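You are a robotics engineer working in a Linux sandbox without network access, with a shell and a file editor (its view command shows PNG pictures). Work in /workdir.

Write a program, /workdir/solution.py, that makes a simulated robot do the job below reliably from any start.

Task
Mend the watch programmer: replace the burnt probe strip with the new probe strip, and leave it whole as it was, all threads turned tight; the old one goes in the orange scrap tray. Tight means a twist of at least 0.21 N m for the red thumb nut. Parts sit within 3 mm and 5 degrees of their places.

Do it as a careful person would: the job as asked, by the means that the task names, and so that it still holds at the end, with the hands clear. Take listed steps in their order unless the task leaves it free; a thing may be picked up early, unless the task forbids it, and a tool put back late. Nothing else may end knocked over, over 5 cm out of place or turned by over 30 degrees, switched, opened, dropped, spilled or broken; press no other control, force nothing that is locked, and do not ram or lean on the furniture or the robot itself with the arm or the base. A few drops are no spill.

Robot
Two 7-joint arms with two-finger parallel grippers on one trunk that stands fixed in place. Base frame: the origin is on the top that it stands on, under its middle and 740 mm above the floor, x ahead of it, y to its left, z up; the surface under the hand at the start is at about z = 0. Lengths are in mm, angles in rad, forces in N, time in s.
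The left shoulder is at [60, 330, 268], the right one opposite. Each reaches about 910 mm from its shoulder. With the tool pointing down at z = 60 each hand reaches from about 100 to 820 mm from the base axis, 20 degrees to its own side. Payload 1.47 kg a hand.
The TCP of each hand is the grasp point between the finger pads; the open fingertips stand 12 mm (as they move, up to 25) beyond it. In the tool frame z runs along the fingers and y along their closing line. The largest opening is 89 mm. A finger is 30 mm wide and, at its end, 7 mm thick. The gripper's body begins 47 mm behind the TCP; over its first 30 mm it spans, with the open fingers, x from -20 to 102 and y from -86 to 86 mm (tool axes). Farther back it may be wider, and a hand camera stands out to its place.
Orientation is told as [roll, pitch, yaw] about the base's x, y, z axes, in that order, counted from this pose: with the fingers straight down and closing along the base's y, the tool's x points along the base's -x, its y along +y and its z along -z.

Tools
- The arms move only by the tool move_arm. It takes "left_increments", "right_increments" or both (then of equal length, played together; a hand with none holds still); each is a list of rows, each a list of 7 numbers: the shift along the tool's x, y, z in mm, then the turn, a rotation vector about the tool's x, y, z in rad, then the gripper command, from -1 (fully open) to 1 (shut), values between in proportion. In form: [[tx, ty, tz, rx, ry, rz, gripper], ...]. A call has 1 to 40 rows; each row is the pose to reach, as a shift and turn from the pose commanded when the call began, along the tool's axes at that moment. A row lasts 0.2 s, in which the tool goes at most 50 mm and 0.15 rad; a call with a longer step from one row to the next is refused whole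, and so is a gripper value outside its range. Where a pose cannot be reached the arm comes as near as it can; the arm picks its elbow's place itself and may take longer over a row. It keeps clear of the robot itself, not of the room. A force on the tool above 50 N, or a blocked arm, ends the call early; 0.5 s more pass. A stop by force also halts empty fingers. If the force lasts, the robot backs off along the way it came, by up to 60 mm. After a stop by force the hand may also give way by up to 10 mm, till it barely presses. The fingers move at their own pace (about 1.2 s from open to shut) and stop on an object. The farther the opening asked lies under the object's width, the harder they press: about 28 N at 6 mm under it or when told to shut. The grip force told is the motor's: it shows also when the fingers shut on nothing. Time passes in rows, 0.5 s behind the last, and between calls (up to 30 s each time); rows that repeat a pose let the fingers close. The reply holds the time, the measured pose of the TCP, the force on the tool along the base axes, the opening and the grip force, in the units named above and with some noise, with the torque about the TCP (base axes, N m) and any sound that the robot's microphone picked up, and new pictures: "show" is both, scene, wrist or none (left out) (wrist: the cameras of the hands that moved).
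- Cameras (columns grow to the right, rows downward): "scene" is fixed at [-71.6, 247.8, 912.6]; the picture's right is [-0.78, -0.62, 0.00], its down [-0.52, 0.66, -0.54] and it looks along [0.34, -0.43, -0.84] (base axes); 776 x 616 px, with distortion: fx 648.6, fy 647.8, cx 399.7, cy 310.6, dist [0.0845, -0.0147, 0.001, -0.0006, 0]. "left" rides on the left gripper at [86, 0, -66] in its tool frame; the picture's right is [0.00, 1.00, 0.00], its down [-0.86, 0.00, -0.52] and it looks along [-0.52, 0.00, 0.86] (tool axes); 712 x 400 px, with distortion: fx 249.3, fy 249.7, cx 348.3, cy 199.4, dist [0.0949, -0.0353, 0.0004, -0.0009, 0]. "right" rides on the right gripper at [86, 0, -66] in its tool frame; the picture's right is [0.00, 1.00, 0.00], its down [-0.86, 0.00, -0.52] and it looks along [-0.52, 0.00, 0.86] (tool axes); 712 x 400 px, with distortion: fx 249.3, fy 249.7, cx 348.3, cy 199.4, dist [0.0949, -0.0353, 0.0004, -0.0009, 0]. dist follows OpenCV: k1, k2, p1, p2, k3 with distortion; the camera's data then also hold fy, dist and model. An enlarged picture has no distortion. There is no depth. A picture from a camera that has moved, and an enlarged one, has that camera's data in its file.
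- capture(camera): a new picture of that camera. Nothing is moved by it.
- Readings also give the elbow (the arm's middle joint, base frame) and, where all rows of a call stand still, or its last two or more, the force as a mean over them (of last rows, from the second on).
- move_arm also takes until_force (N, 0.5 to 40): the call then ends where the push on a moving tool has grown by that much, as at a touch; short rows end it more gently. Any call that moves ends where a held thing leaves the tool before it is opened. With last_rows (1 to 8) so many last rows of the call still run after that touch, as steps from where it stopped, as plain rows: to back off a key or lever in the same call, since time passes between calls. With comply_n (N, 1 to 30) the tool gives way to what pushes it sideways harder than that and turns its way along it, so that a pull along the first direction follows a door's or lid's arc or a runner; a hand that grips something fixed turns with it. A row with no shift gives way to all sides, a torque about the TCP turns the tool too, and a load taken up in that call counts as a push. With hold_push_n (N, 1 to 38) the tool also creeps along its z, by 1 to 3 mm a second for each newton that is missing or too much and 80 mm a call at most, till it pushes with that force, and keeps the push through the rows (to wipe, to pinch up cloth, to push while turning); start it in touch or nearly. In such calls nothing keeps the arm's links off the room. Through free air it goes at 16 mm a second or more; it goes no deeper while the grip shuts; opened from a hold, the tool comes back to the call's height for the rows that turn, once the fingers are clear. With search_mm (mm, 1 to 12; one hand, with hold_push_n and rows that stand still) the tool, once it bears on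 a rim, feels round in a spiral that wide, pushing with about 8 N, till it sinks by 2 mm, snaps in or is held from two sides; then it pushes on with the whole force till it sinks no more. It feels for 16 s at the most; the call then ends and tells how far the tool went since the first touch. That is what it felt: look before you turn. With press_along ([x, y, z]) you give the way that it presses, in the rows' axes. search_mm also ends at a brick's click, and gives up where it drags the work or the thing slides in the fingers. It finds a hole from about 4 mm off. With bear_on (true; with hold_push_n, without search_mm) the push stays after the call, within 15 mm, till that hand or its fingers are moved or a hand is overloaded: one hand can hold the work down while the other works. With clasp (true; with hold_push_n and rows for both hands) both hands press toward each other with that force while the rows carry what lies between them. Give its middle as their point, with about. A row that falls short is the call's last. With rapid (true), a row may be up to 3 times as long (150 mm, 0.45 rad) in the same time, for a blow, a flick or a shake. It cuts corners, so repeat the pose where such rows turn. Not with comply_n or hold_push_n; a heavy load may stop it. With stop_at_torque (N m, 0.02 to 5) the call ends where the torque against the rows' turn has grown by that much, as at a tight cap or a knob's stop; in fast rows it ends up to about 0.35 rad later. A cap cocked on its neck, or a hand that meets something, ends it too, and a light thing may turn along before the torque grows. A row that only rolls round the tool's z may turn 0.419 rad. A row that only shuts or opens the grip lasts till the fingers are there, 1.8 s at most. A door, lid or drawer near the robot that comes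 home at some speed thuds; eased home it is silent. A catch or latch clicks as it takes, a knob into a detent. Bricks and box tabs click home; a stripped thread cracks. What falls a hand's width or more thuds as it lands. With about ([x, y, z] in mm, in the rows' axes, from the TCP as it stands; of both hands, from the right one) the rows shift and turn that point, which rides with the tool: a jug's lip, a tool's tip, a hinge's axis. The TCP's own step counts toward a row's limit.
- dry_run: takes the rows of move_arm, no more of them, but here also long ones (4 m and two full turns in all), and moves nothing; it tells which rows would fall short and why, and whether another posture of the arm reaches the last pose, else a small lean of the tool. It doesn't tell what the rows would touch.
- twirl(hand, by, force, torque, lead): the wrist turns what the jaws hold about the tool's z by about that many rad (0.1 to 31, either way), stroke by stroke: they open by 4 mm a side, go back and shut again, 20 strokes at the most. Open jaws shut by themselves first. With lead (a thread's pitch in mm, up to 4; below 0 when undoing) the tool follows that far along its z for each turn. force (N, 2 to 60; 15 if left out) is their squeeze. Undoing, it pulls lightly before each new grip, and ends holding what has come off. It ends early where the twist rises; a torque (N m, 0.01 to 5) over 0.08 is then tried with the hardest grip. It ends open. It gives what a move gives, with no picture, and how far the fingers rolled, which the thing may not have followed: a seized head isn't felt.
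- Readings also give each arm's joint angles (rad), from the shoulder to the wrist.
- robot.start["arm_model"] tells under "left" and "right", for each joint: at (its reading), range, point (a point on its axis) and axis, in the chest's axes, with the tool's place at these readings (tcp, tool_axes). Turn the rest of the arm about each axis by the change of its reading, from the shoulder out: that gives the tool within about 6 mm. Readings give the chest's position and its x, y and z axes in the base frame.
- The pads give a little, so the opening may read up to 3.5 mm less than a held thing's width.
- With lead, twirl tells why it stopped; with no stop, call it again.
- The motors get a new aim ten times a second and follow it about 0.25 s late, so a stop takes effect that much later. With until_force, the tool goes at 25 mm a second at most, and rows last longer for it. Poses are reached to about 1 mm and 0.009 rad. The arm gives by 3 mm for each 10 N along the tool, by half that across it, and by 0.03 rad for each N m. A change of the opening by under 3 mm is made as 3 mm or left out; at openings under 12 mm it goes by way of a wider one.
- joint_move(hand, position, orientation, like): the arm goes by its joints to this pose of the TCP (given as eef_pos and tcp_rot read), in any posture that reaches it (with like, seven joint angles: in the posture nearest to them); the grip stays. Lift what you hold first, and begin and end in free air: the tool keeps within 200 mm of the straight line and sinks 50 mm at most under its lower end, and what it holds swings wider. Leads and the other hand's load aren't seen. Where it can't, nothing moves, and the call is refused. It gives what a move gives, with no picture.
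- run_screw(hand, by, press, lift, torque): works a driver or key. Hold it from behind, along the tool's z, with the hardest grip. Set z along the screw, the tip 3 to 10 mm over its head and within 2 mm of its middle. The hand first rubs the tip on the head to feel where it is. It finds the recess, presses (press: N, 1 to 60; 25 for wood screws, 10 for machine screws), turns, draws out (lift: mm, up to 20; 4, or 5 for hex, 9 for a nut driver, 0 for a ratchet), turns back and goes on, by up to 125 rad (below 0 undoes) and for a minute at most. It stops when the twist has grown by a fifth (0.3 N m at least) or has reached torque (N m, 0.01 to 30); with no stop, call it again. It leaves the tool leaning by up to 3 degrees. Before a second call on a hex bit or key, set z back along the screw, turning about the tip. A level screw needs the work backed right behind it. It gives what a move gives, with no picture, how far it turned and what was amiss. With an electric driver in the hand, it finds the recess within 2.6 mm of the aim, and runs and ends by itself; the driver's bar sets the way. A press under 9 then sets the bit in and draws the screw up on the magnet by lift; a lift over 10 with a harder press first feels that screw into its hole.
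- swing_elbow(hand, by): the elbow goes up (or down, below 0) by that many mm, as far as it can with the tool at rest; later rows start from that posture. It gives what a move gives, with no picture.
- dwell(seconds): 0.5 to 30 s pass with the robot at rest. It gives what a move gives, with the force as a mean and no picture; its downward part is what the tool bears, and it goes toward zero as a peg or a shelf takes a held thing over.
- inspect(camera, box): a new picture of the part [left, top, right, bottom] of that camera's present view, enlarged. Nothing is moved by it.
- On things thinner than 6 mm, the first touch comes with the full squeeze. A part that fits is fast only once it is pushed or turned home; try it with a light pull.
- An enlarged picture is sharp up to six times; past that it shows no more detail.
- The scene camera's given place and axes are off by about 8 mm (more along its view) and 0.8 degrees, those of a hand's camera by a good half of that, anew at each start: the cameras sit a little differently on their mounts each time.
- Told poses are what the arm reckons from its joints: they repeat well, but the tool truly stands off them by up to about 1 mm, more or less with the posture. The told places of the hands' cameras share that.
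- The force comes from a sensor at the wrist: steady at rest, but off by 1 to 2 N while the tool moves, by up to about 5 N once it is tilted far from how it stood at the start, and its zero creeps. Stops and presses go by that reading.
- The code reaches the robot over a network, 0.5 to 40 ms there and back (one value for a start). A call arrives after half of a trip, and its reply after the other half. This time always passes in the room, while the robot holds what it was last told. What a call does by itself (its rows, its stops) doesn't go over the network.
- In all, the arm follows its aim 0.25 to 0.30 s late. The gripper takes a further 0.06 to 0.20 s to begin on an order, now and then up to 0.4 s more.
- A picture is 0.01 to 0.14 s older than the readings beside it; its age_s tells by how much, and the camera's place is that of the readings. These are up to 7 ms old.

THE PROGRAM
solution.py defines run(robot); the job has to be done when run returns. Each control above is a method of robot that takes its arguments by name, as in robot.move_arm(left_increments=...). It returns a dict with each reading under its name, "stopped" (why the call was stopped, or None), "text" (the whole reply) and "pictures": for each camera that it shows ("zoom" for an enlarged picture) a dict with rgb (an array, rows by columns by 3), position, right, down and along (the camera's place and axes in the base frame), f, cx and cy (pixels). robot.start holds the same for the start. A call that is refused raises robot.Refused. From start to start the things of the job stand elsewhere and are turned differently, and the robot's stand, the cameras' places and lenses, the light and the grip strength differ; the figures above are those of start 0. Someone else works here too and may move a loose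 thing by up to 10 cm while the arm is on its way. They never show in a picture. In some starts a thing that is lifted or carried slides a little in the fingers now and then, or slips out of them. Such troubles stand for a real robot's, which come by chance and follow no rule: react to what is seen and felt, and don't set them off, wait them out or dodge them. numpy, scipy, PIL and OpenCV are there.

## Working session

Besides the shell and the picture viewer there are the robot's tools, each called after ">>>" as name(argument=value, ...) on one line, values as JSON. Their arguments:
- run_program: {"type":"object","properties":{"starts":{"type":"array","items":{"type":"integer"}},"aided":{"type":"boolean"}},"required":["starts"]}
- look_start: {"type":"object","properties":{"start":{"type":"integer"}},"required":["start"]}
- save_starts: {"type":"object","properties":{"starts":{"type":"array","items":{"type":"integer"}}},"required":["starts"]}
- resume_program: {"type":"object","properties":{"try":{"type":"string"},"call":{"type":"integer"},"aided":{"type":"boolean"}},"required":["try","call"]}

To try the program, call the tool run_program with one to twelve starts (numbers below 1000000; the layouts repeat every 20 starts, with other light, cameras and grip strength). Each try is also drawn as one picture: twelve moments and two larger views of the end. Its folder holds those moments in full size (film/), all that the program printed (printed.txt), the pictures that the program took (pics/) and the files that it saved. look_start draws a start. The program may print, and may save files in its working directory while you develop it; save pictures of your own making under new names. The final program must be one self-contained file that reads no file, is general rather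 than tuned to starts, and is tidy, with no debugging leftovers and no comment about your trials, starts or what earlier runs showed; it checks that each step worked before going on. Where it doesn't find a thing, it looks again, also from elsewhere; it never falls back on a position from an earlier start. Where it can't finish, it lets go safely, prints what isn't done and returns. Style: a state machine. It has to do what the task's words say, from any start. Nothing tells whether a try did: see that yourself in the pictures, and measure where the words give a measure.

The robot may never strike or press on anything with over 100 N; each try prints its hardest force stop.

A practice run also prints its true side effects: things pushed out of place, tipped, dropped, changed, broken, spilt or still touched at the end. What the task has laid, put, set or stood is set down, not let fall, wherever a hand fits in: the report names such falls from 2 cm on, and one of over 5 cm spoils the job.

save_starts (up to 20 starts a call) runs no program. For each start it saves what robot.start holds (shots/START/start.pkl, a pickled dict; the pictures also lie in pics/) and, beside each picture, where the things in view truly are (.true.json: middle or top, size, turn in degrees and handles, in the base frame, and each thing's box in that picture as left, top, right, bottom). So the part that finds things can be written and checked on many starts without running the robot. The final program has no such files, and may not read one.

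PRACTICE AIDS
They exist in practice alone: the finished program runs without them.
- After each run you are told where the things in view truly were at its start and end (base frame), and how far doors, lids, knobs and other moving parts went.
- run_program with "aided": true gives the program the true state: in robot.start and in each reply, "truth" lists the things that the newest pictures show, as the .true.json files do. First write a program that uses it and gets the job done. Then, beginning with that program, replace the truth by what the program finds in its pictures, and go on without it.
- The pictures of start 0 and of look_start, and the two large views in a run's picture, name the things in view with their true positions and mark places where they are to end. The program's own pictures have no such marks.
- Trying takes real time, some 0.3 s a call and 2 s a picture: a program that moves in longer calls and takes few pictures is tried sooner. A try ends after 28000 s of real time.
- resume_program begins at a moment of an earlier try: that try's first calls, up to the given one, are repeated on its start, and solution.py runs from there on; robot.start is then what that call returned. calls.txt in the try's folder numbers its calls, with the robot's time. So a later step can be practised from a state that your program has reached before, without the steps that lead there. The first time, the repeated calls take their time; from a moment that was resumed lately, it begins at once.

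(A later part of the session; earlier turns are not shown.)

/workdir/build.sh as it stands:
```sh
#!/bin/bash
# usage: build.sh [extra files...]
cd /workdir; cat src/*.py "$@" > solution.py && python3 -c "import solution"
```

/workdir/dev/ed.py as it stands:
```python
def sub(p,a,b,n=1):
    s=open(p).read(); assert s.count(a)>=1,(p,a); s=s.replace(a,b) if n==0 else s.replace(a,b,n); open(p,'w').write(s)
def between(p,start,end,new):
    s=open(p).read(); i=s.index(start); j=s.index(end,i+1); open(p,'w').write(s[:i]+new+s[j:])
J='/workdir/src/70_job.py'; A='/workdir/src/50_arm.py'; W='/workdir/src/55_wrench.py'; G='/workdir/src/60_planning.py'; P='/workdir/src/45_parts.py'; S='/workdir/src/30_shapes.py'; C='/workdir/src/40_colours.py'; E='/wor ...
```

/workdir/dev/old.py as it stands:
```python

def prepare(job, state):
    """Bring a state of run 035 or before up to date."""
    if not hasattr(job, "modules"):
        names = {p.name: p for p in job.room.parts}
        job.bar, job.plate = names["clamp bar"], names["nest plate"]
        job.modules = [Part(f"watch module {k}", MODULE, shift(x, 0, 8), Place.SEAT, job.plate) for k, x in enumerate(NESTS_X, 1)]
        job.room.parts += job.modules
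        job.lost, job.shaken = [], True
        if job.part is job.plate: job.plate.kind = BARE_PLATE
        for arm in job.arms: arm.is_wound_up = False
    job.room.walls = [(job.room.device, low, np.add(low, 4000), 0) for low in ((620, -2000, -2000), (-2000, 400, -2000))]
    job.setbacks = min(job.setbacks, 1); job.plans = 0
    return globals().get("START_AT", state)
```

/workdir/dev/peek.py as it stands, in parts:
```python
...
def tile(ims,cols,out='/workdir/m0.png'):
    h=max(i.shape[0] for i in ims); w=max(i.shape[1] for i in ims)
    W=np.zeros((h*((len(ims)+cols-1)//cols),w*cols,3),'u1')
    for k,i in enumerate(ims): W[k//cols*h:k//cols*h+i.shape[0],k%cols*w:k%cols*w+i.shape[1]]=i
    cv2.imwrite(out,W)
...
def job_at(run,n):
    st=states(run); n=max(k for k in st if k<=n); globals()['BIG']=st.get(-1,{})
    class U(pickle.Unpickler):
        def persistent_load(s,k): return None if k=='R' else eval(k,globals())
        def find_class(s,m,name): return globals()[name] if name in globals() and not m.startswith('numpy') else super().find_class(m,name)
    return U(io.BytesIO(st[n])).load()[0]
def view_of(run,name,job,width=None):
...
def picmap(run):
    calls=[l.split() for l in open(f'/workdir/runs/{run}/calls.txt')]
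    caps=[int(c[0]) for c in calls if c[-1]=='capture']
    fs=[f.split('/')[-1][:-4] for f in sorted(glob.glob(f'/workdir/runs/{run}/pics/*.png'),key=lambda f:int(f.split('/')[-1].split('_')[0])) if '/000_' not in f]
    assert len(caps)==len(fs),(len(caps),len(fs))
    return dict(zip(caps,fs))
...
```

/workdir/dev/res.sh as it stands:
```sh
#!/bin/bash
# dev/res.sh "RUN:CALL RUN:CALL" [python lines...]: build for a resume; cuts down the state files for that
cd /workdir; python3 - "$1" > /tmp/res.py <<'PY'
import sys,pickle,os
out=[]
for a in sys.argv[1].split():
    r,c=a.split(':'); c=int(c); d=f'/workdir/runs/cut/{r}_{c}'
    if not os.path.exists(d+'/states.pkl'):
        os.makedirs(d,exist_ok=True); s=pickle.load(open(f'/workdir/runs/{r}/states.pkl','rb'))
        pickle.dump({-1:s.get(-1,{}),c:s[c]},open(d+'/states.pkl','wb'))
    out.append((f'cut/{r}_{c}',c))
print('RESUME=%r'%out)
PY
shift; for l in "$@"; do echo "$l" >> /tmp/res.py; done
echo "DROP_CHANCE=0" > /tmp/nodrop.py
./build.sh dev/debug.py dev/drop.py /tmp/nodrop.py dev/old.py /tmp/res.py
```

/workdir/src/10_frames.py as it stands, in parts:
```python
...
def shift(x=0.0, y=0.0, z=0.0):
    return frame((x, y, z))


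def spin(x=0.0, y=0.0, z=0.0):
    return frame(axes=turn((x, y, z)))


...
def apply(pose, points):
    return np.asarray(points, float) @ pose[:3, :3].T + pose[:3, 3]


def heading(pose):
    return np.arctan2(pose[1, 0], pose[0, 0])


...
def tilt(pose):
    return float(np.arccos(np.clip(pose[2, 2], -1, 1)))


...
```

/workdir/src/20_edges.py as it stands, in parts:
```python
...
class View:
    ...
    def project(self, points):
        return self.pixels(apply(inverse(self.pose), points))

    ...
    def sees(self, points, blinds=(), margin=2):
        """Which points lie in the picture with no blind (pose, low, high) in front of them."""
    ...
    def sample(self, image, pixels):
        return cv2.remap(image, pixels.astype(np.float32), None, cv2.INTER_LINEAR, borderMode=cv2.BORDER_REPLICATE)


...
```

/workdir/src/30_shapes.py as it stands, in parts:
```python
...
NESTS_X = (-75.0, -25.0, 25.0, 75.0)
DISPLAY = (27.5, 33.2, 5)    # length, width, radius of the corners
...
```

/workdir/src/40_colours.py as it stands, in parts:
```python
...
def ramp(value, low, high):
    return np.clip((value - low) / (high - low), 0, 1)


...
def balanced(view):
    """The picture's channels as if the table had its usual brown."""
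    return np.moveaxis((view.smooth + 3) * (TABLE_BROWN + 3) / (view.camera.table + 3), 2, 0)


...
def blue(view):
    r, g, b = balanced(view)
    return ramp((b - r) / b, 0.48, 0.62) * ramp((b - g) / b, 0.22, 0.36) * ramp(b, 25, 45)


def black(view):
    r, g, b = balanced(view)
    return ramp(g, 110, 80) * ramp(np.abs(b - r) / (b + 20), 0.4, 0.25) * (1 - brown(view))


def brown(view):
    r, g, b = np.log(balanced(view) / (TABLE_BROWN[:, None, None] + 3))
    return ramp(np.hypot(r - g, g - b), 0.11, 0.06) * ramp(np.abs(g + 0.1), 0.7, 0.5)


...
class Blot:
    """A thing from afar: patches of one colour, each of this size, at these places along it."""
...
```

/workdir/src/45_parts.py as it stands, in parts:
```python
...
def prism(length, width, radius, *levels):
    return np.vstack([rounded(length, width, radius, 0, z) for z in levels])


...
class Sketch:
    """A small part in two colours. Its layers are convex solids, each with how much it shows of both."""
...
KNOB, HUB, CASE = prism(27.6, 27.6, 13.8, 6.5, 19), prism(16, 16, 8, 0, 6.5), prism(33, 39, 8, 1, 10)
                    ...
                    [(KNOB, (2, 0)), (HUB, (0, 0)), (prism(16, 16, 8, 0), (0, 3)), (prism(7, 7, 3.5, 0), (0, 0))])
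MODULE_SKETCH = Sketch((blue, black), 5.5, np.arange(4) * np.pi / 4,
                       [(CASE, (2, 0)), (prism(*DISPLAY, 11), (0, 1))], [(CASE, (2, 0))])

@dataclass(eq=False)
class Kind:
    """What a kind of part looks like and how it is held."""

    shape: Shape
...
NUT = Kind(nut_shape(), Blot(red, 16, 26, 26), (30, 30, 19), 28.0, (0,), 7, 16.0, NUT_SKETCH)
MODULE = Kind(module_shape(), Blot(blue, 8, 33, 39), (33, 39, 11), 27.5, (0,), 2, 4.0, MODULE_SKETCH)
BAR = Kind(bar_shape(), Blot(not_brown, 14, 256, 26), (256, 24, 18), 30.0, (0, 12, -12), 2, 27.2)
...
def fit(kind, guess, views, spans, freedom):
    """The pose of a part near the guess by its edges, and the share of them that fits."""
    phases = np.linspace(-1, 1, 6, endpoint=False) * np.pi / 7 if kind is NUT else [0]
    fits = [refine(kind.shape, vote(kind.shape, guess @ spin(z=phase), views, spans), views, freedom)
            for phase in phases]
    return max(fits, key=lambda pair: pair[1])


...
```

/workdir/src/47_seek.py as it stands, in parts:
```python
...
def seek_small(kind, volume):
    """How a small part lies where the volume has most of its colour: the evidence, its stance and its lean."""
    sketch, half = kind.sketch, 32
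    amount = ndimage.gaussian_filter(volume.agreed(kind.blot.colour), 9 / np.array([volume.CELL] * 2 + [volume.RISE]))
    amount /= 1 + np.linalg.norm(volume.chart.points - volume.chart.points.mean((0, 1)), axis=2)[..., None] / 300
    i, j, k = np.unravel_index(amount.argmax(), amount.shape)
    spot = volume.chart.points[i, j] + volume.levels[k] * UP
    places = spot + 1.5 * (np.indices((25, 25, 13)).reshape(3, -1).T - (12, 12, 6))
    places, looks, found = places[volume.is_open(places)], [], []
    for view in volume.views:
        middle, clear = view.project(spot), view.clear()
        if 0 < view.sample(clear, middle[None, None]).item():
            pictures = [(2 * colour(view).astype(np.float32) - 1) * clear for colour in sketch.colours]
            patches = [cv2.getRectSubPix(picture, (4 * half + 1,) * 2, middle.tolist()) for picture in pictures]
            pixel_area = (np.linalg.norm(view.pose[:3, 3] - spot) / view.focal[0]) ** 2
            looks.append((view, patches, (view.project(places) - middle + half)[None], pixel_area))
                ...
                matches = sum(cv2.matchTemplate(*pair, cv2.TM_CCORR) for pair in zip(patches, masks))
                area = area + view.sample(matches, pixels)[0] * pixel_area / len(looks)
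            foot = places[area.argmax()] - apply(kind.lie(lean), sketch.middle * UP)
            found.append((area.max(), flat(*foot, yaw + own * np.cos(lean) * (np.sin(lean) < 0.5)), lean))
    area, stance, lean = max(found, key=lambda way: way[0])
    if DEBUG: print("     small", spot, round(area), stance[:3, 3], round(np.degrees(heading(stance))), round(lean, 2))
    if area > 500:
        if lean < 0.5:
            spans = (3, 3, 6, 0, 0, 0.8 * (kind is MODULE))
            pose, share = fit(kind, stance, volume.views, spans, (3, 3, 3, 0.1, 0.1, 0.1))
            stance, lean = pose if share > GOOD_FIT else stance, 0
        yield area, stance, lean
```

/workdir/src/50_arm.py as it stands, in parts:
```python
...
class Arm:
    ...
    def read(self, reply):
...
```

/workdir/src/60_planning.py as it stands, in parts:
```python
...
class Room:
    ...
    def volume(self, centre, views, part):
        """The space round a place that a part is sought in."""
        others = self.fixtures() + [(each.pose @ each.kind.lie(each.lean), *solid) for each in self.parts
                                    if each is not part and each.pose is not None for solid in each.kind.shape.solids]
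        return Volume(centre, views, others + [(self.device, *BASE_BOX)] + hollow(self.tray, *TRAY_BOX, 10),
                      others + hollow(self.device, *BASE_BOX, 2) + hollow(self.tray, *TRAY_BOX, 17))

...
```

```bash
cd /workdir; grep -v "   fit" runs/043_start8/log.txt | cut -c1-160 | head -60; cat src/40_colours.py | head -70; cat dev/peek.py
```

```text
resumed cut/035_start8_159 159 miss 1.3
[159 0s] FIND  
   way 109 1.0 [372.74  28.32   0.22] 86 0.04 0
   way 22 0.48 [372.46  28.36   6.95] 86 0.04 3.1
SUMMARY exam True TABLE lean 0.0 tilt 0.00 [373.  28.   9.] ([372.0, 29.0, 9.0], 0)
Done: clamp bar on the table.
[167 356s] COUNT  
   nest 0.52 [-2.04 -2.3  -0.01] [-0.04  0.    0.01]
   nest 0.82 [0.36 0.27 1.14] [ 0.01 -0.02 -0.01]
   nest 0.83 [-0.23  0.11  1.05] [ 0. -0. -0.]
   nest 0.43 [0.19 1.95 0.81] [ 0.03 -0.01  0.03]
[176 399s] FIND  
SUMMARY exam False None lean 0.0 tilt 0.00 [280.  70.  61.] ([275.0, 70.0, 62.0], 6)
[185 421s] SEARCH  
SUMMARY exam False None lean 0.0 tilt 0.00 [280.  70.  61.] ([275.0, 70.0, 62.0], 6)
SUMMARY exam False None lean 0.0 tilt 0.00 [280.  70.  61.] ([275.0, 70.0, 62.0], 6)
Setback in SEARCH: the watch module 1 is nowhere to be seen
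[219 496s] RECOVER  
[221 504s] FIND  
SUMMARY exam False None lean 0.0 tilt 0.00 [280.  70.  61.] ([275.0, 70.0, 62.0], 6)
[232 525s] SEARCH  
SUMMARY exam False None lean 0.0 tilt 0.00 [280.  70.  61.] ([275.0, 70.0, 62.0], 6)
SUMMARY exam False None lean 0.0 tilt 0.00 [280.  70.  61.] ([275.0, 70.0, 62.0], 6)
Setback in SEARCH: the watch module 1 is nowhere to be seen
[266 598s] RECOVER  
[268 602s] FIND  
SUMMARY exam False None lean 0.0 tilt 0.00 [280.  70.  61.] ([275.0, 70.0, 62.0], 6)
[279 623s] SEARCH  
SUMMARY exam False None lean 0.0 tilt 0.00 [280.  70.  61.] ([275.0, 70.0, 62.0], 6)
SUMMARY exam False None lean 0.0 tilt 0.00 [280.  70.  61.] ([275.0, 70.0, 62.0], 6)
Setback in SEARCH: the watch module 1 is nowhere to be seen
[313 700s] RECOVER  
[315 704s] FIND  
SUMMARY exam False None lean 0.0 tilt 0.00 [280.  70.  61.] ([275.0, 70.0, 62.0], 6)
[326 724s] SEARCH  
SUMMARY exam False None lean 0.0 tilt 0.00 [280.  70.  61.] ([275.0, 70.0, 62.0], 6)
SUMMARY exam False None lean 0.0 tilt 0.00 [280.  70.  61.] ([275.0, 70.0, 62.0], 6)
Setback in SEARCH: the watch module 1 is nowhere to be seen
[360 796s] RECOVER  
[362 800s] FIND  
SUMMARY exam False None lean 0.0 tilt 0.00 [280.  70.  61.] ([275.0, 70.0, 62.0], 6)
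[373 821s] SEARCH  
SUMMARY exam False None lean 0.0 tilt 0.00 [280.  70.  61.] ([275.0, 70.0, 62.0], 6)
SUMMARY exam False None lean 0.0 tilt 0.00 [280.  70.  61.] ([275.0, 70.0, 62.0], 6)
Setback in SEARCH: the watch module 1 is nowhere to be seen
[407 893s] RECOVER  
SUMMARY calls 407 clock 893 MB 228 left ['watch module 1 on the table']


# ---------------------------------------------------------------- finding things by their colour

TABLE_BROWN = np.array([112.0, 93.0, 78.0], np.float32)


def ramp(value, low, high):
    return np.clip((value - low) / (high - low), 0, 1)


def table_colour(view):
    """The commonest colour of the table in front of the robot."""
    points = np.stack(np.meshgrid(np.arange(100, 460, 8.0), np.arange(-420, 420, 8.0), [0.0]), -1).reshape(-1, 3)
    colours = view.sample(view.smooth, view.project(points[view.sees(points)])[None])[0]
    logs = np.log(colours[colours[:, 0] > colours[:, 2]] + 5)
    logs = logs[::len(logs) // 400 + 1]
    tones = np.column_stack([0.25 * logs[:, 1], logs[:, 0] - logs[:, 1], logs[:, 1] - logs[:, 2]])
    near = np.linalg.norm(tones[:, None] - tones, axis=2) < 0.07
    return np.exp(np.median(logs[near[near.sum(1).argmax()]], 0)) - 5


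def balanced(view):
    """The picture's channels as if the table had its usual brown."""
    return np.moveaxis((view.smooth + 3) * (TABLE_BROWN + 3) / (view.camera.table + 3), 2, 0)


def red(view):
    r, g, b = balanced(view)
    return ramp((r - np.maximum(g, b)) / r, 0.25, 0.4) * ramp((g - b) / r, 0.2, 0.13) * ramp(r, 40, 70)


def dark_red(view):
    """Red, in the shade too."""
    r, g, b = balanced(view)
    return ramp((r - np.maximum(g, b)) / r, 0.22, 0.36) * ramp((g - b) / r, 0.22, 0.15)


def brass(view):
    r, g, b = balanced(view)
    return ramp((g - b) / r, 0.2, 0.32) * ramp(g / r, 0.52, 0.6)


def orange(view):
    r, g, b = balanced(view)
    return ramp((r - b) / r, 0.42, 0.55) * ramp((g - b) / r, 0.12, 0.19) * ramp(r, 60, 100)


def green(view):
    r, g, b = balanced(view)
    return ramp((g - np.maximum(r, b)) / g, 0.0, 0.12) * ramp(g, 20, 35)


def blue(view):
    r, g, b = balanced(view)
    return ramp((b - r) / b, 0.48, 0.62) * ramp((b - g) / b, 0.22, 0.36) * ramp(b, 25, 45)


def black(view):
    r, g, b = balanced(view)
    return ramp(g, 110, 80) * ramp(np.abs(b - r) / (b + 20), 0.4, 0.25) * (1 - brown(view))


def brown(view):
    r, g, b = np.log(balanced(view) / (TABLE_BROWN[:, None, None] + 3))
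    return ramp(np.hypot(r - g, g - b), 0.11, 0.06) * ramp(np.abs(g + 0.1), 0.7, 0.5)


def pale(view):
    r, g, b = balanced(view)
"""Offline access to a run: job states, pictures, overlays."""
import glob, io, json, pickle, sys, types
for _f in sorted(glob.glob('/workdir/src/*.py')): exec(open(_f).read())
np.set_printoptions(precision=2,suppress=True,linewidth=180)
def loadpic(path):
    p=json.load(open(path.replace('.png','.json'))); p['rgb']=cv2.imread(path)[...,::-1].copy(); return p
def overlay(view,items,sc=1):
    im=cv2.resize(view.rgb.astype('u1')[...,::-1],None,fx=sc,fy=sc,interpolation=cv2.INTER_CUBIC)
    for shape,pose in items:
        s=Scan(view,shape,pose,1)
        if s.count:
            for u in s.origin: cv2.circle(im,tuple(np.rint(((u+.5)*sc-.5)*16).astype(int)),16,(0,255,255),-1,cv2.LINE_AA,4)
    return im
def tile(ims,cols,out='/workdir/m0.png'):
    h=max(i.shape[0] for i in ims); w=max(i.shape[1] for i in ims)
    W=np.zeros((h*((len(ims)+cols-1)//cols),w*cols,3),'u1')
    for k,i in enumerate(ims): W[k//cols*h:k//cols*h+i.shape[0],k%cols*w:k%cols*w+i.shape[1]]=i
    cv2.imwrite(out,W)
def ortho(view,pose,xr,yr,z,res):
    X,Y=np.meshgrid(np.arange(xr[0],xr[1],res),np.arange(yr[1],yr[0],-res))
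    return view.sample(view.rgb,view.project(apply(pose,np.dstack([X,Y,X*0+z])))).astype('u1')[...,::-1].copy()
def states(run): return pickle.load(open(f'/workdir/runs/{run}/states.pkl','rb'))
def job_at(run,n):
    st=states(run); n=max(k for k in st if k<=n); globals()['BIG']=st.get(-1,{})
    class U(pickle.Unpickler):
        def persistent_load(s,k): return None if k=='R' else eval(k,globals())
        def find_class(s,m,name): return globals()[name] if name in globals() and not m.startswith('numpy') else super().find_class(m,name)
    return U(io.BytesIO(st[n])).load()[0]
def view_of(run,name,job,width=None):
    side=name.split('_')[1]
    arm=[a for a in job.arms if a.side==side]
    v=View(loadpic(f'/workdir/runs/{run}/pics/{name}.png'), arm[0].camera if arm else Camera())
    if arm:
        axes=np.column_stack([(0,1,0),(-.857,0,-.516),(-.516,0,.857)])
        v.tool=v.told@inverse(frame((86,0,-66),turn(rotvec(axes))))
        if width:
            a=types.SimpleNamespace(width=width,pose=v.tool); v.blinds=Arm.fingers(a)
    return v
def picmap(run):
    calls=[l.split() for l in open(f'/workdir/runs/{run}/calls.txt')]
    caps=[int(c[0]) for c in calls if c[-1]=='capture']
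    fs=[f.split('/')[-1][:-4] for f in sorted(glob.glob(f'/workdir/runs/{run}/pics/*.png'),key=lambda f:int(f.split('/')[-1].split('_')[0])) if '/000_' not in f]
    assert len(caps)==len(fs),(len(caps),len(fs))
    return dict(zip(caps,fs))
def held_view(run,c,m):
    job=job_at(run,c); arm=job.arm
    v=View(loadpic(f'/workdir/runs/{run}/pics/{m[c]}.png'),arm.camera,arm.fingers()); return job,v
import re
def state_list(run): return [(int(a),b) for a,b in re.findall(r'^\[(\d+) \d+s\] (\w+)',open(f'/workdir/runs/{run}/log.txt').read(),re.M)]
```

```bash
cd /workdir && cat > /tmp/a.py <<'EOF'
exec(open('/workdir/dev/peek.py').read())
run='043_start8'; m=picmap(run); print([ (c,m[c]) for c in m if 167<c<186])
job=job_at(run,176)
ims=[]
for c in [c for c in m if 176<c<186][:4]:
    v=view_of(run,m[c],job); u=v.project(np.array([275,60,62.])).astype(int)
    sl=(slice(max(u[1]-50,0),u[1]+50),slice(max(u[0]-60,0),u[0]+60))
    a=v.rgb.astype('u1')[...,::-1][sl]; mk=np.dstack([blue(v)*255,black(v)*255,0*blue(v)]).astype('u1')[sl]
    ims+=[cv2.resize(x,None,fx=3,fy=3,interpolation=cv2.INTER_CUBIC) for x in (a,mk)]
    b=np.moveaxis(balanced(v),0,2)
    for p in [(275,70,68),(275+17,70,66),(275-17,70,66),(275,70+15,66)]:
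        q=v.project(np.array(p,float)).astype(int); print(c,p,b[q[1],q[0]].round())
tile(ims,4)
EOF
python3 /tmp/a.py; sed -n '/^def module_shape/,/^def /p;/^def plate_shape/,/^def /p' src/30_shapes.py; grep -n "DISPLAY =" src/*.py
```

```text
def module_shape(sides=True):
    """A watch module shows the outline of its display."""
    shape = Shape().loop(rounded(*DISPLAY, 0, 11)).solid((-15, -18, 0), (15, 18, 10))
    for side in (-1, 1) if sides else ():
        shape.line((-10, side * DISPLAY[1] / 2, 11), (10, side * DISPLAY[1] / 2, 11), UP, spacing=2.5)
        shape.line((side * DISPLAY[0] / 2, -12, 11), (side * DISPLAY[0] / 2, 12, 11), UP)
    return shape


def drilled(length, width, foot, top, radius, underneath):
def plate_shape(modules=True):
    shape = drilled(256, 54, 0, 8, 4.8, 6.5)
    for x in NESTS_X:
        if modules:
            shape.add(module_shape(sides=False), x, 8)
            continue
        shape.circle(x, 0, 8, 6.5, count=8)
        for end, side in itertools.product((-1, 1), repeat=2):
            shape.line((x + end * 19, side * 9, 12), (x + end * 19, side * 24, 12), UP)
    return shape


def bar_shape():
src/30_shapes.py:7:DISPLAY = (27.5, 33.2, 5)    # length, width, radius of the cornersTraceback (most recent call last):
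  File "/tmp/a.py", line 2, in <module>
    run='043_start8'; m=picmap(run); print([ (c,m[c]) for c in m if 167<c<186])
                        ~~~~~~^^^^^
  File "<string>", line 43, in picmap
AssertionError: (119, 88)
```

View /workdir/m0.png

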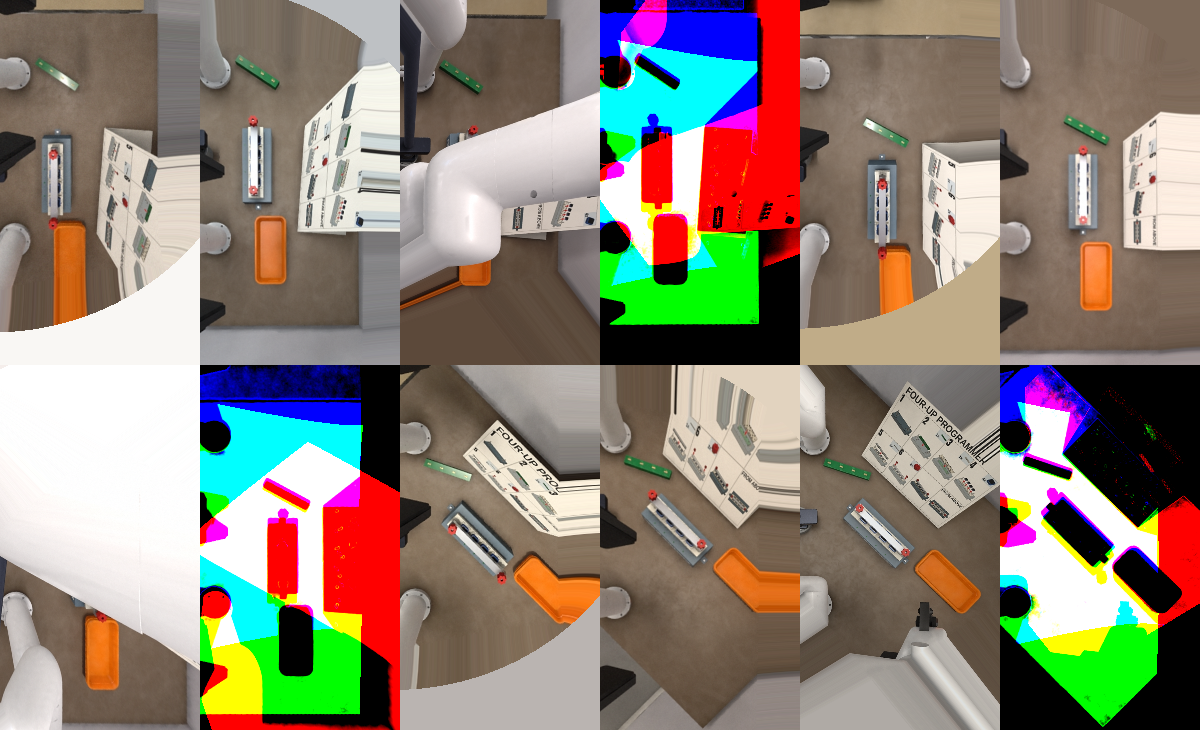

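```bash
cd /workdir && sed -i 's/    assert len(caps)==len(fs),(len(caps),len(fs))/    caps=caps[len(caps)-len(fs):]/' dev/peek.py && rm m0.png && python3 /tmp/a.py
```

```text
[(170, '207_left'), (172, '209_left'), (174, '211_left'), (176, '213_left'), (179, '217_left'), (181, '219_left'), (183, '221_left'), (185, '223_left')]
179 (275, 70, 68) [39. 36. 36.]
179 (292, 70, 66) [77. 79. 88.]
179 (258, 70, 66) [ 37.  64. 117.]
179 (275, 85, 66) [54. 65. 91.]
181 (275, 70, 68) [25. 23. 24.]
181 (292, 70, 66) [33. 40. 62.]
181 (258, 70, 66) [36. 47. 72.]
181 (275, 85, 66) [56. 59. 71.]
183 (275, 70, 68) [37. 36. 33.]
183 (292, 70, 66) [175. 182. 198.]
183 (258, 70, 66) [35. 44. 62.]
183 (275, 85, 66) [163. 160. 163.]
185 (275, 70, 68) [27. 26. 26.]
185 (292, 70, 66) [28. 34. 50.]
185 (258, 70, 66) [38. 55. 83.]
185 (275, 85, 66) [40. 57. 95.]
```

View /workdir/m0.png

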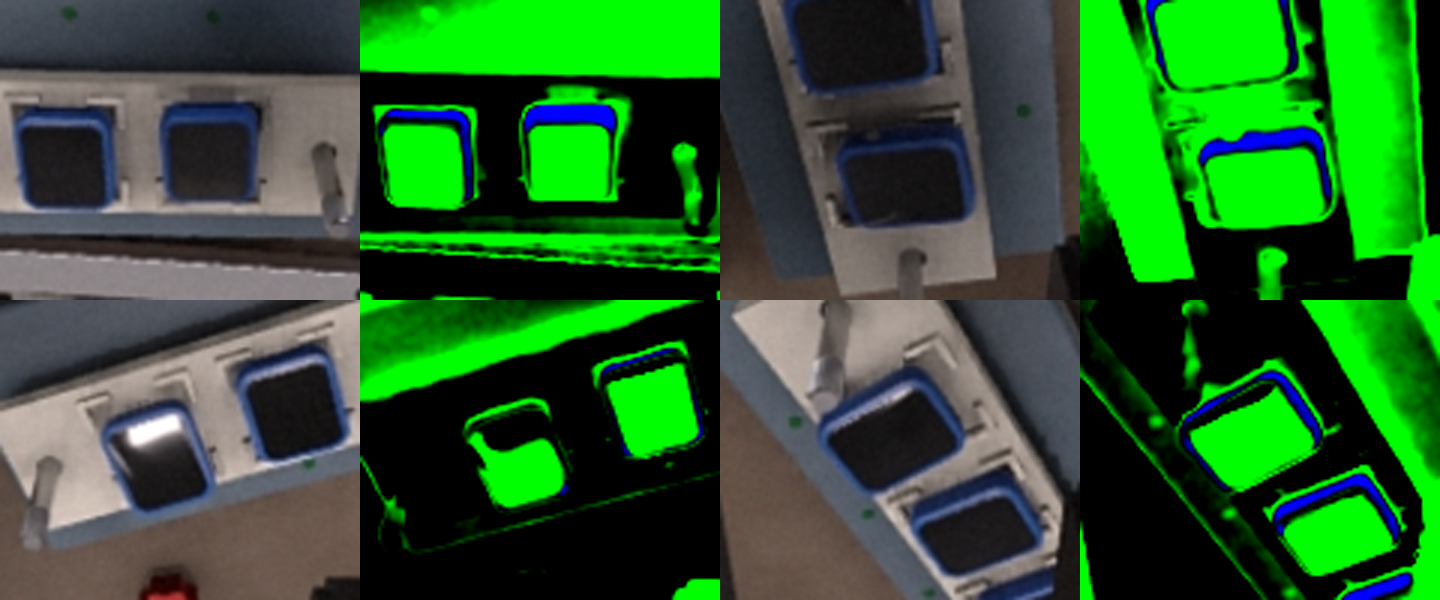

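```bash
cd /workdir && cat > /tmp/a.py <<'EOF'
exec(open('/workdir/dev/peek.py').read())
import os
for run in ['038_start22','038_start23','038_start24','038_start25','038_start26','038_start27','038_start29','038_start30','038_start32','043_start8']:
    m=picmap(run); log=open(f'/workdir/runs/{run}/log.txt').read()
    cs=re.findall(r'^\[(\d+) \d+s\] SIGHT nest plate',log,re.M) or [176]
    c0=int(cs[0]); c=min(k for k in m if k>c0); job=job_at(run,c0); v=view_of(run,m[c],job)
    dev=job.device_for[[a for a in job.arms if a.side in m[c]][0]]
    b=np.moveaxis(balanced(v),0,2).astype('f4')
    def S(p):
        p=apply(dev,np.array(p,float)); p=p[v.sees(p)]; x=v.sample(b,v.project(p)[None])[0]; r,g,bl=x.T
        return '%s br %s bg %s'%(np.percentile(g,[10,90]).round(),np.percentile((bl-r)/bl,[10,50,90]).round(2),np.percentile((bl-g)/bl,[10,50,90]).round(2))
    print(run[4:],'disp',S([(x+i,j,66) for x in NESTS_X for i in (-8,0,8) for j in (-10,0,10)]).split('br')[0],'rim',S([(x+i,j,65) for x in NESTS_X for i in (-8,0,8) for j in (-18.2,18.2)]),'base',S([(x,j,35) for x in range(-120,120,10) for j in (-48,-40,40,48)]))
EOF
python3 /tmp/a.py
```

```text
start22 disp [21. 48.]  rim [63. 81.] br [0.34 0.43 0.56] bg [0.22 0.28 0.35] base [ 65. 117.] br [0.05 0.11 0.15] bg [0.02 0.04 0.06]
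start23 disp [19. 37.]  rim [43. 97.] br [0.24 0.38 0.61] bg [0.18 0.27 0.39] base [ 58. 111.] br [0.05 0.12 0.16] bg [0.02 0.05 0.07]
start24 disp [17. 32.]  rim [ 36. 100.] br [0.   0.31 0.49] bg [0.02 0.25 0.36] base [ 49. 111.] br [0.05 0.12 0.18] bg [0.02 0.05 0.07]
start25 disp [18. 36.]  rim [ 27. 156.] br [-0.14  0.07  0.49] bg [-0.07  0.08  0.33] base [ 51. 124.] br [0.05 0.13 0.19] bg [0.02 0.05 0.08]
start26 disp [14. 32.]  rim [37. 89.] br [0.16 0.42 0.58] bg [0.13 0.31 0.42] base [ 48. 107.] br [0.07 0.14 0.19] bg [0.04 0.06 0.08]
start27 disp [16. 32.]  rim [45. 68.] br [0.33 0.45 0.55] bg [0.24 0.31 0.37] base [39. 95.] br [0.03 0.13 0.21] bg [0.01 0.06 0.11]
start29 disp [13. 24.]  rim [34. 92.] br [0.15 0.33 0.61] bg [0.13 0.25 0.45] base [ 43. 112.] br [0.08 0.16 0.21] bg [0.04 0.07 0.1 ]
start30 disp [24. 41.]  rim [63. 99.] br [0.04 0.12 0.31] bg [0.06 0.11 0.24] base [ 63. 105.] br [0.04 0.11 0.17] bg [0.02 0.05 0.08]
start32 disp [18. 38.]  rim [ 40. 108.] br [0.07 0.23 0.54] bg [0.07 0.19 0.37] base [ 62. 103.] br [0.06 0.11 0.13] bg [0.02 0.05 0.06]
start8 disp [31. 59.]  rim [ 35. 170.] br [-0.09  0.27  0.44] bg [-0.06  0.19  0.3 ] base [ 62. 168.] br [-0.09  0.15  0.24] bg [-0.06  0.06  0.12]
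```

```bash
cd /workdir && python3 - <<'EOF'
exec(open('dev/ed.py').read())
between(C,'def blue(view):','def brown(view):','''def blue(view):
    r, g, b = balanced(view)
    return ramp((b - r) / b, 0.25, 0.36) * ramp((b - g) / b, 0.14, 0.22) * ramp(b, 25, 45)


def black(view):
    """Black within a blue rim."""
    rim = blue(view)
    return ramp(balanced(view)[1], 62, 45) * (1 - rim) * ramp(ndimage.gaussian_filter(rim, 9), 0.02, 0.06)


def blue_or_black(view):
    return blue(view) + black(view)


''')
sub(P,'Blot(blue, 8, 33, 39)','Blot(blue_or_black, 8, 33, 39)')
EOF
cat > /tmp/a.py <<'EOF'
exec(open('/workdir/dev/peek.py').read())
import time
DEBUG=True
run='043_start8'; m=picmap(run)
job=job_at(run,176)
ims=[]; views=[]
for c in [c for c in m if 176<c<186][:4]:
    v=view_of(run,m[c],job,job.arms[0].width); u=v.project(np.array([275,60,62.])).astype(int); views.append(v)
    sl=(slice(max(u[1]-50,0),u[1]+50),slice(max(u[0]-60,0),u[0]+60))
    a=v.rgb.astype('u1')[...,::-1][sl]; mk=np.dstack([blue(v)*255,black(v)*255,0*blue(v)]).astype('u1')[sl]
    ims+=[cv2.resize(x,None,fx=3,fy=3,interpolation=cv2.INTER_CUBIC) for x in (a,mk)]
tile(ims,4)
for part in job.lost:
    t=time.time(); vol=job.room.volume(part.pose,views,part)
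    for w in seek_small(MODULE,vol): print(w[0],w[1][:3,3],np.degrees(heading(w[1])),tilt(w[1]),w[2],time.time()-t)
EOF
python3 /tmp/a.py
```

```text
     small [271.77  68.16  72.  ] 221 [277.77  69.66  59.  ] 90 0.0
     small [273.16 -75.84  72.  ] 732 [271.66 -80.34  54.58] 88 0.2
731.8802566753602 [272.85 -79.29  56.66] 91.47514591581675 0.0667767485845818 0 7.471410274505615
```

View /workdir/m0.png

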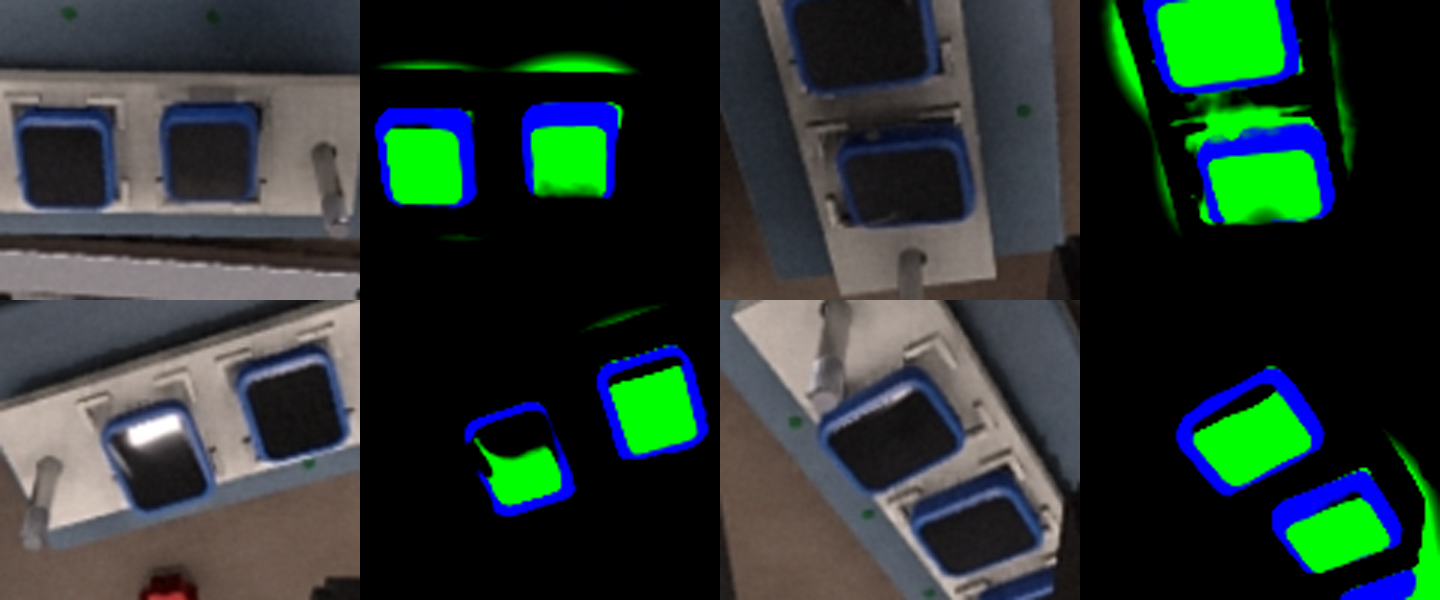

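```bash
cd /workdir && python3 - <<'EOF'
exec(open('dev/ed.py').read())
between(P,'MODULE_SKETCH =','\n\n\n@dataclass(eq=False)','''MODULE_SKETCH = Sketch((blue_or_black, black), 5.5, np.arange(4) * np.pi / 4,
                       [(CASE, (1, 0)), (prism(*DISPLAY, 11), (1, 1))], [(CASE, (1, 0))])''')
sub('/workdir/src/47_seek.py','(np.indices((25, 25, 13)).reshape(3, -1).T - (12, 12, 6))','(np.indices((25, 25, 17)).reshape(3, -1).T - (12, 12, 10))')
EOF
python3 /tmp/a.py
```

```text
     small [271.77  68.16  72.  ] 785 [274.77  68.16  51.58] 81 0.2
784.9018887463446 [275.46  68.85  57.07] 90.79523416691315 0.08509575160838394 0 9.706113576889038
     small [273.16 -75.84  72.  ] 1631 [273.16 -78.84  50.49] 0 0.39
1631.3356021135905 [276.77 -81.48  49.88] 1.279335462974262 0.046500412156458094 0 7.626245737075806
```

```bash
cd /workdir && python3 - <<'EOF'
exec(open('dev/ed.py').read())
sub('/workdir/src/47_seek.py','''            spans = (3, 3, 6, 0, 0, 0.8 * (kind is MODULE))
            pose, share = fit(kind, stance, volume.views, spans, (3, 3, 3, 0.1, 0.1, 0.1))
''','''            guess, spans = stance @ shift(z=6 * np.sin(lean)), (4.5, 4.5, 7.5, 0, 0, 0.4 * (kind is MODULE))
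            pose, share = max((fit(kind, guess @ spin(z=own), volume.views, spans, (3, 3, 3, 0.1, 0.1, 0.1))
                               for own in sketch.turns), key=lambda pair: pair[1])
            if DEBUG: print("     share", share)
''')
sub('/workdir/src/47_seek.py','stance @ shift(z=6 * np.sin(lean))','stance @ shift(z=15 * np.sin(lean))')
EOF
python3 /tmp/a.py
```

```text
     small [271.77  68.16  72.  ] 785 [274.77  68.16  51.58] 81 0.2
     share 0.71875
784.9018887463446 [275.45  68.86  57.07] 90.84351921713156 0.08406268872499441 0 9.482247114181519
     small [273.16 -75.84  72.  ] 1631 [273.16 -78.84  50.49] 0 0.39
     share 0.732363315696649
1631.3356021135905 [272.76 -79.37  56.56] 92.28163258682453 0.06791197045113362 0 7.342115163803101
```

```bash
cd /workdir && dev/res.sh "035_start0:205 035_start5:154 035_start8:159 035_start10:186 033_start1:175" 'STOP = lambda job, state: state is State.SIGHT and job.part.kind is BURNT_STRIP or job.plans > 6 or job.setbacks > 4'; python3 dev/lint.py
```

```text
(no output)
```

>>> resume_program(try="035_start8", call=159, aided=true)

```text
start 8: the program ran to its end; ended at 715 s after 183 calls; force stops 0; side effects: none; picture: runs/044_start8/film.png
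truly, at the start (base frame, mm): new probe strip middle [286.0, 312.0, 10.0], turned -95.0 degrees; nest plate middle [280.0, -5.0, 53.0], turned -90.0 degrees; clamp bar middle [280.0, -5.0, 75.0], turned -90.0 degrees; blue watch module middle [280.0, 70.0, 60.0], turned -90.0 degrees; blue watch module middle [280.0, 20.0, 60.0], turned -90.0 degrees; blue watch module middle [280.0, -30.0, 60.0], turned -90.0 degrees; blue watch module middle [280.0, -80.0, 60.0], turned -90.0 degrees; red thumb nut middle [280.0, 110.0, 93.0], turned -90.0 degrees; red thumb nut middle [280.0, -120.0, 93.0], turned -90.0 degrees; orange scrap tray top [330.0, -325.0, 4.0], turned -90.0 degrees; leaflet middle [508.0, 64.0, 133.0], turned -101.0 degrees; orange scrap tray middle [330.0, -325.0, 17.0], turned -90.0 degrees
truly, at the end (base frame, mm): new probe strip middle [286.0, 312.0, 10.0], turned -95.0 degrees; nest plate middle [127.0, -103.0, 6.0], turned -90.0 degrees; clamp bar middle [372.0, 29.0, 9.0], turned -94.0 degrees; blue watch module middle [128.0, -29.0, 14.0], turned -90.0 degrees; blue watch module middle [127.0, -79.0, 14.0], turned -90.0 degrees; blue watch module middle [127.0, -129.0, 14.0], turned -90.0 degrees; blue watch module middle [127.0, -178.0, 14.0], turned -90.0 degrees; red thumb nut middle [160.0, 104.0, 10.0], turned 170.0 degrees; red thumb nut middle [225.0, -504.0, 10.0], turned 125.0 degrees; burnt probe strip middle [280.0, -5.0, 45.0], turned -90.0 degrees; orange scrap tray top [330.0, -325.0, 4.0], turned -90.0 degrees; orange scrap tray middle [330.0, -325.0, 17.0], turned -90.0 degrees; leaflet middle [508.0, 64.0, 133.0], turned -101.0 degrees
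SUMMARY exam True SEAT lean 0.0 tilt 0.01 [280.  70.  62.] ([280.0, 70.0, 61.0], 0)
SUMMARY calls 342 clock 715 MB 216 left ['burnt probe strip in the scrap tray']
```

```bash
cd /workdir && grep -v "   fit" runs/044_start8/log.txt | cut -c1-130 | sed -n 12,110p
```

```text
   nest 0.46 [0.23 1.98 1.04] [ 0.03 -0.02  0.03]
[176 401s] FIND  
   way 771 1.0 [274.76  69.48  57.81] 91 0.07 0
   off [[-0.7, -5.0, 2.8], [2.3, -5.0, 2.8]]
SUMMARY exam True None lean 0.0 tilt 0.07 [275.  69.  63.] ([275.0, 70.0, 62.0], 6)
[185 423s] FIND  
   way 1002 1.0 [273.86 -78.55  58.52] 91 0.04 0
   off [[-2.7, -5.4, 3.5], [0.3, -5.3, 3.5]]
SUMMARY exam True None lean 0.0 tilt 0.04 [274. -78.  64.] ([274.0, -78.0, 62.0], 6)
[196 455s] SIGHT watch module 1 right tool [ 0. -0.] roll 0.5 -> TABLE [224. 184.] -90 roll 0.3
[197 469s] PICK_UP  
[202 475s] LIFT  
   hold d [0. 0. 0.] [0 0 0] | true-est [-0.2  0.9  1.3] span 15 est tilt 68
[203 476s] CARRY  
   hold d [0. 0. 0.] [0 0 0] | true-est [-0.3  1.   1.4] span 13 est tilt 2
[204 479s] LOWER  
   down [0.1 0.  1.9] [0.1 0.2 0.3] [-0.04 -0.03  0.01]
[208 484s] RELEASE  
[210 487s] FIND  
   way 1446 1.0 [224.68 182.75   1.42] -91 0.07 0
SUMMARY exam True TABLE lean 0.0 tilt 0.00 [225. 183.   6.] ([225.0, 184.0, 6.0], 0)
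Done: watch module 1 on the table.
[221 509s] SIGHT watch module 4 left tool [0. 0.] roll -0.5 -> TABLE [ 80. 136.] -67 roll 0.3
[222 526s] PICK_UP  
[229 534s] LIFT  
   hold d [0. 0. 0.] [0 0 0] | true-est [0.5 0.9 1.5] span 15 est tilt 39
[230 535s] CARRY  
   hold d [0. 0. 0.] [0 0 0] | true-est [-0.2  0.8  1.7] span 14 est tilt 1
[231 541s] LOWER  
   down [-0.8 -0.6  3.3] [-0.1 -0.4  0.1] [ 0.05 -0.02 -0.01]
[235 546s] RELEASE  
[237 549s] FIND  
   way 1255 1.0 [ 79.36 135.22   0.61] 114 0.08 0
SUMMARY exam True TABLE lean 0.0 tilt 0.00 [ 79. 135.   6.] ([79.0, 135.0, 6.0], 0)
Done: watch module 4 on the table.
[243 562s] SIGHT watch module 1 left tool [0. 0.] roll -0.9 -> SEAT [280.  70.] -90 roll -0.7
[245 576s] GRASP  
   seen 0.87 [ 0.05 -0.03 -0.08]
[254 584s] LIFT  
   share 0.84 of 0.87
   hold d [0.  0.  0.1] [ 0  1 -1] | true-est [-0.   0.3  0.2] span 11 est tilt 2
[256 585s] CARRY  
   share 0.86 of 0.87
   hold d [ 0.  -0.2  0.6] [ 0 19  0] | true-est [-0.2 -0.   0.4] span 12 est tilt 26
[258 588s] ENTER  
   probe (0, 0) [ 0.3 -0.2  1.2] [-0.2 -0.2  0.7] [ 0.04 -0.06  0.  ]
[262 594s] LOWER  
   down [ 0.3 -0.2  1.2] [-0.3 -0.1  0.7] [ 0.04 -0.06  0.  ]
   share 0.90 of 0.87
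   hold d [0.  0.1 0.2] [0 9 0] | true-est [-0.   0.1  0.9] span 11 est tilt 13
   ends [1.43 1.39]
[264 595s] RELEASE  
[266 598s] VERIFY  
   off [[1.6, -1.8, 4.7], [4.6, -1.8, 4.7]]
Setback in VERIFY: the watch module 1 isn't seen in its seat
[269 599s] RECOVER  
[271 601s] FIND  
   way 888 1.0 [279.95  70.11  56.24] -92 0.01 0
   off [[-1.4, 0.2, 1.2], [1.6, 0.2, 1.2]]
SUMMARY exam True SEAT lean 0.0 tilt 0.01 [280.  70.  62.] ([280.0, 70.0, 61.0], 0)
Done: watch module 1 in its seat.
[279 617s] SIGHT watch module 4 left tool [0. 0.] roll 0.3 -> SEAT [279. -80.] -90 roll -0.5
[281 634s] GRASP  
   seen 0.98 [ 0.02  0.03 -0.46]
[290 642s] LIFT  
   share 0.98 of 0.98
   hold d [0.  0.  0.1] [ 0  2 -1] | true-est [-0.3 -0.3  0.7] span 11 est tilt 5
[292 643s] CARRY  
   share 0.93 of 0.98
   hold d [ 0.  0. -0.] [ 0 -2  0] | true-est [-0.7 -0.1  0.6] span 11 est tilt 3
[294 647s] ENTER  
   probe (0, 0) [0.5 0.1 0.6] [-0.2  0.4  2.9] [ 0.1  -0.01  0.  ]
[299 654s] LOWER  
   down [0.4 0.2 0.6] [-0.1 -0.1  1. ] [ 0.06 -0.02 -0.01]
   share 0.88 of 0.98
   hold d [ 0.  -0.  -0.1] [ 0 -4  0] | true-est [-0.6 -0.4 -0. ] span 12 est tilt 7
   ends [0.48 0.5 ]
[301 655s] RELEASE  
[303 658s] VERIFY  
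   off [[-0.1, 0.4, 2.0], [2.9, 0.4, 2.0]]
Done: watch module 4 in its seat.
[306 659s] COUNT  
   nest 0.74 [-0.1   1.24  0.91] [ 0.02  0.   -0.01]
   nest 0.83 [0.66 0.2  1.15] [ 0.02 -0.03 -0.01]
   nest 0.86 [0.23 0.03 0.92] [ 0.01 -0.01 -0.01]
   nest 0.90 [-0.47 -0.17  0.93] [ 0.   -0.   -0.01]
[317 682s] SIGHT nest plate right tool [0. 0.] roll 0.6 -> TABLE [ 128. -104.] -90 roll 0.3
   off [[-112.8, -0.6, -0.0], [113.2, 0.1, 0.0]]
[322 692s] GRASP  
   seen 0.89 [ 0.04 -0.   -0.05]
[331 700s] LIFT  
   share 0.92 of 0.89
   hold d [ 0. -0. -0.] [0 1 0] | true-est [-0.2  0.5  0.3] span 11 est tilt 1
[333 703s] CARRY  
   share 0.97 of 0.89
   hold d [0. 0. 0.] [ 0 -1  0] | true-est [0.7 0.1 0.1] span 12 est tilt 5
[335 706s] LOWER  
   down [-0.9  0.4  0.8] [ 0.3  0.6 -2.5] [-0.1   0.01  0.02]
[339 712s] RELEASE  
```

>>> resume_program(try="035_start10", call=186, aided=true)

```text
start 10: the program ran to its end; ended at 1277 s after 320 calls; force stops 0; side effects: none; picture: runs/045_start10/film.png
truly, at the start (base frame, mm): new probe strip middle [229.0, 327.0, 10.0], turned 146.0 degrees; nest plate middle [230.0, -55.0, 53.0], turned -90.0 degrees; clamp bar middle [230.0, -55.0, 75.0], turned -90.0 degrees; blue watch module middle [230.0, 20.0, 60.0], turned -90.0 degrees; blue watch module middle [230.0, -30.0, 60.0], turned -90.0 degrees; blue watch module middle [230.0, -80.0, 60.0], turned -90.0 degrees; blue watch module middle [230.0, -130.0, 60.0], turned -90.0 degrees; red thumb nut middle [230.0, 60.0, 93.0], turned -90.0 degrees; red thumb nut middle [230.0, -170.0, 93.0], turned -90.0 degrees; orange scrap tray top [280.0, -375.0, 4.0], turned -90.0 degrees; orange scrap tray middle [280.0, -375.0, 17.0], turned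 -90.0 degrees; leaflet middle [497.0, -102.0, 133.0], turned -94.0 degrees
truly, at the end (base frame, mm): new probe strip middle [229.0, 327.0, 10.0], turned 146.0 degrees; nest plate middle [321.0, 184.0, 6.0], turned 0.0 degrees; clamp bar middle [323.0, -28.0, 9.0], turned -88.0 degrees; blue watch module middle [323.0, 51.0, 24.0], turned -90.0 degrees; blue watch module middle [359.0, -12.0, 6.0], turned -90.0 degrees; blue watch module middle [366.0, -46.0, 6.0], turned -90.0 degrees; blue watch module middle [380.0, -81.0, 6.0], turned -97.0 degrees; red thumb nut middle [113.0, 120.0, 10.0], turned 144.0 degrees; red thumb nut middle [112.0, -120.0, 10.0], turned 168.0 degrees; burnt probe strip middle [230.0, -55.0, 45.0], turned -90.0 degrees; orange scrap tray top [280.0, -375.0, 4.0], turned -90.0 degrees; leaflet middle [497.0, -102.0, 133.0], turned -94.0 degrees; orange scrap tray middle [280.0, -375.0, 17.0], turned -90.0 degrees
SUMMARY exam True None lean 2.9 tilt 0.00 [362. -39.   8.] ([366.0, -46.0, 6.0], 180)
SUMMARY calls 506 clock 1277 MB 226 left ['watch module 1 on the table']
```

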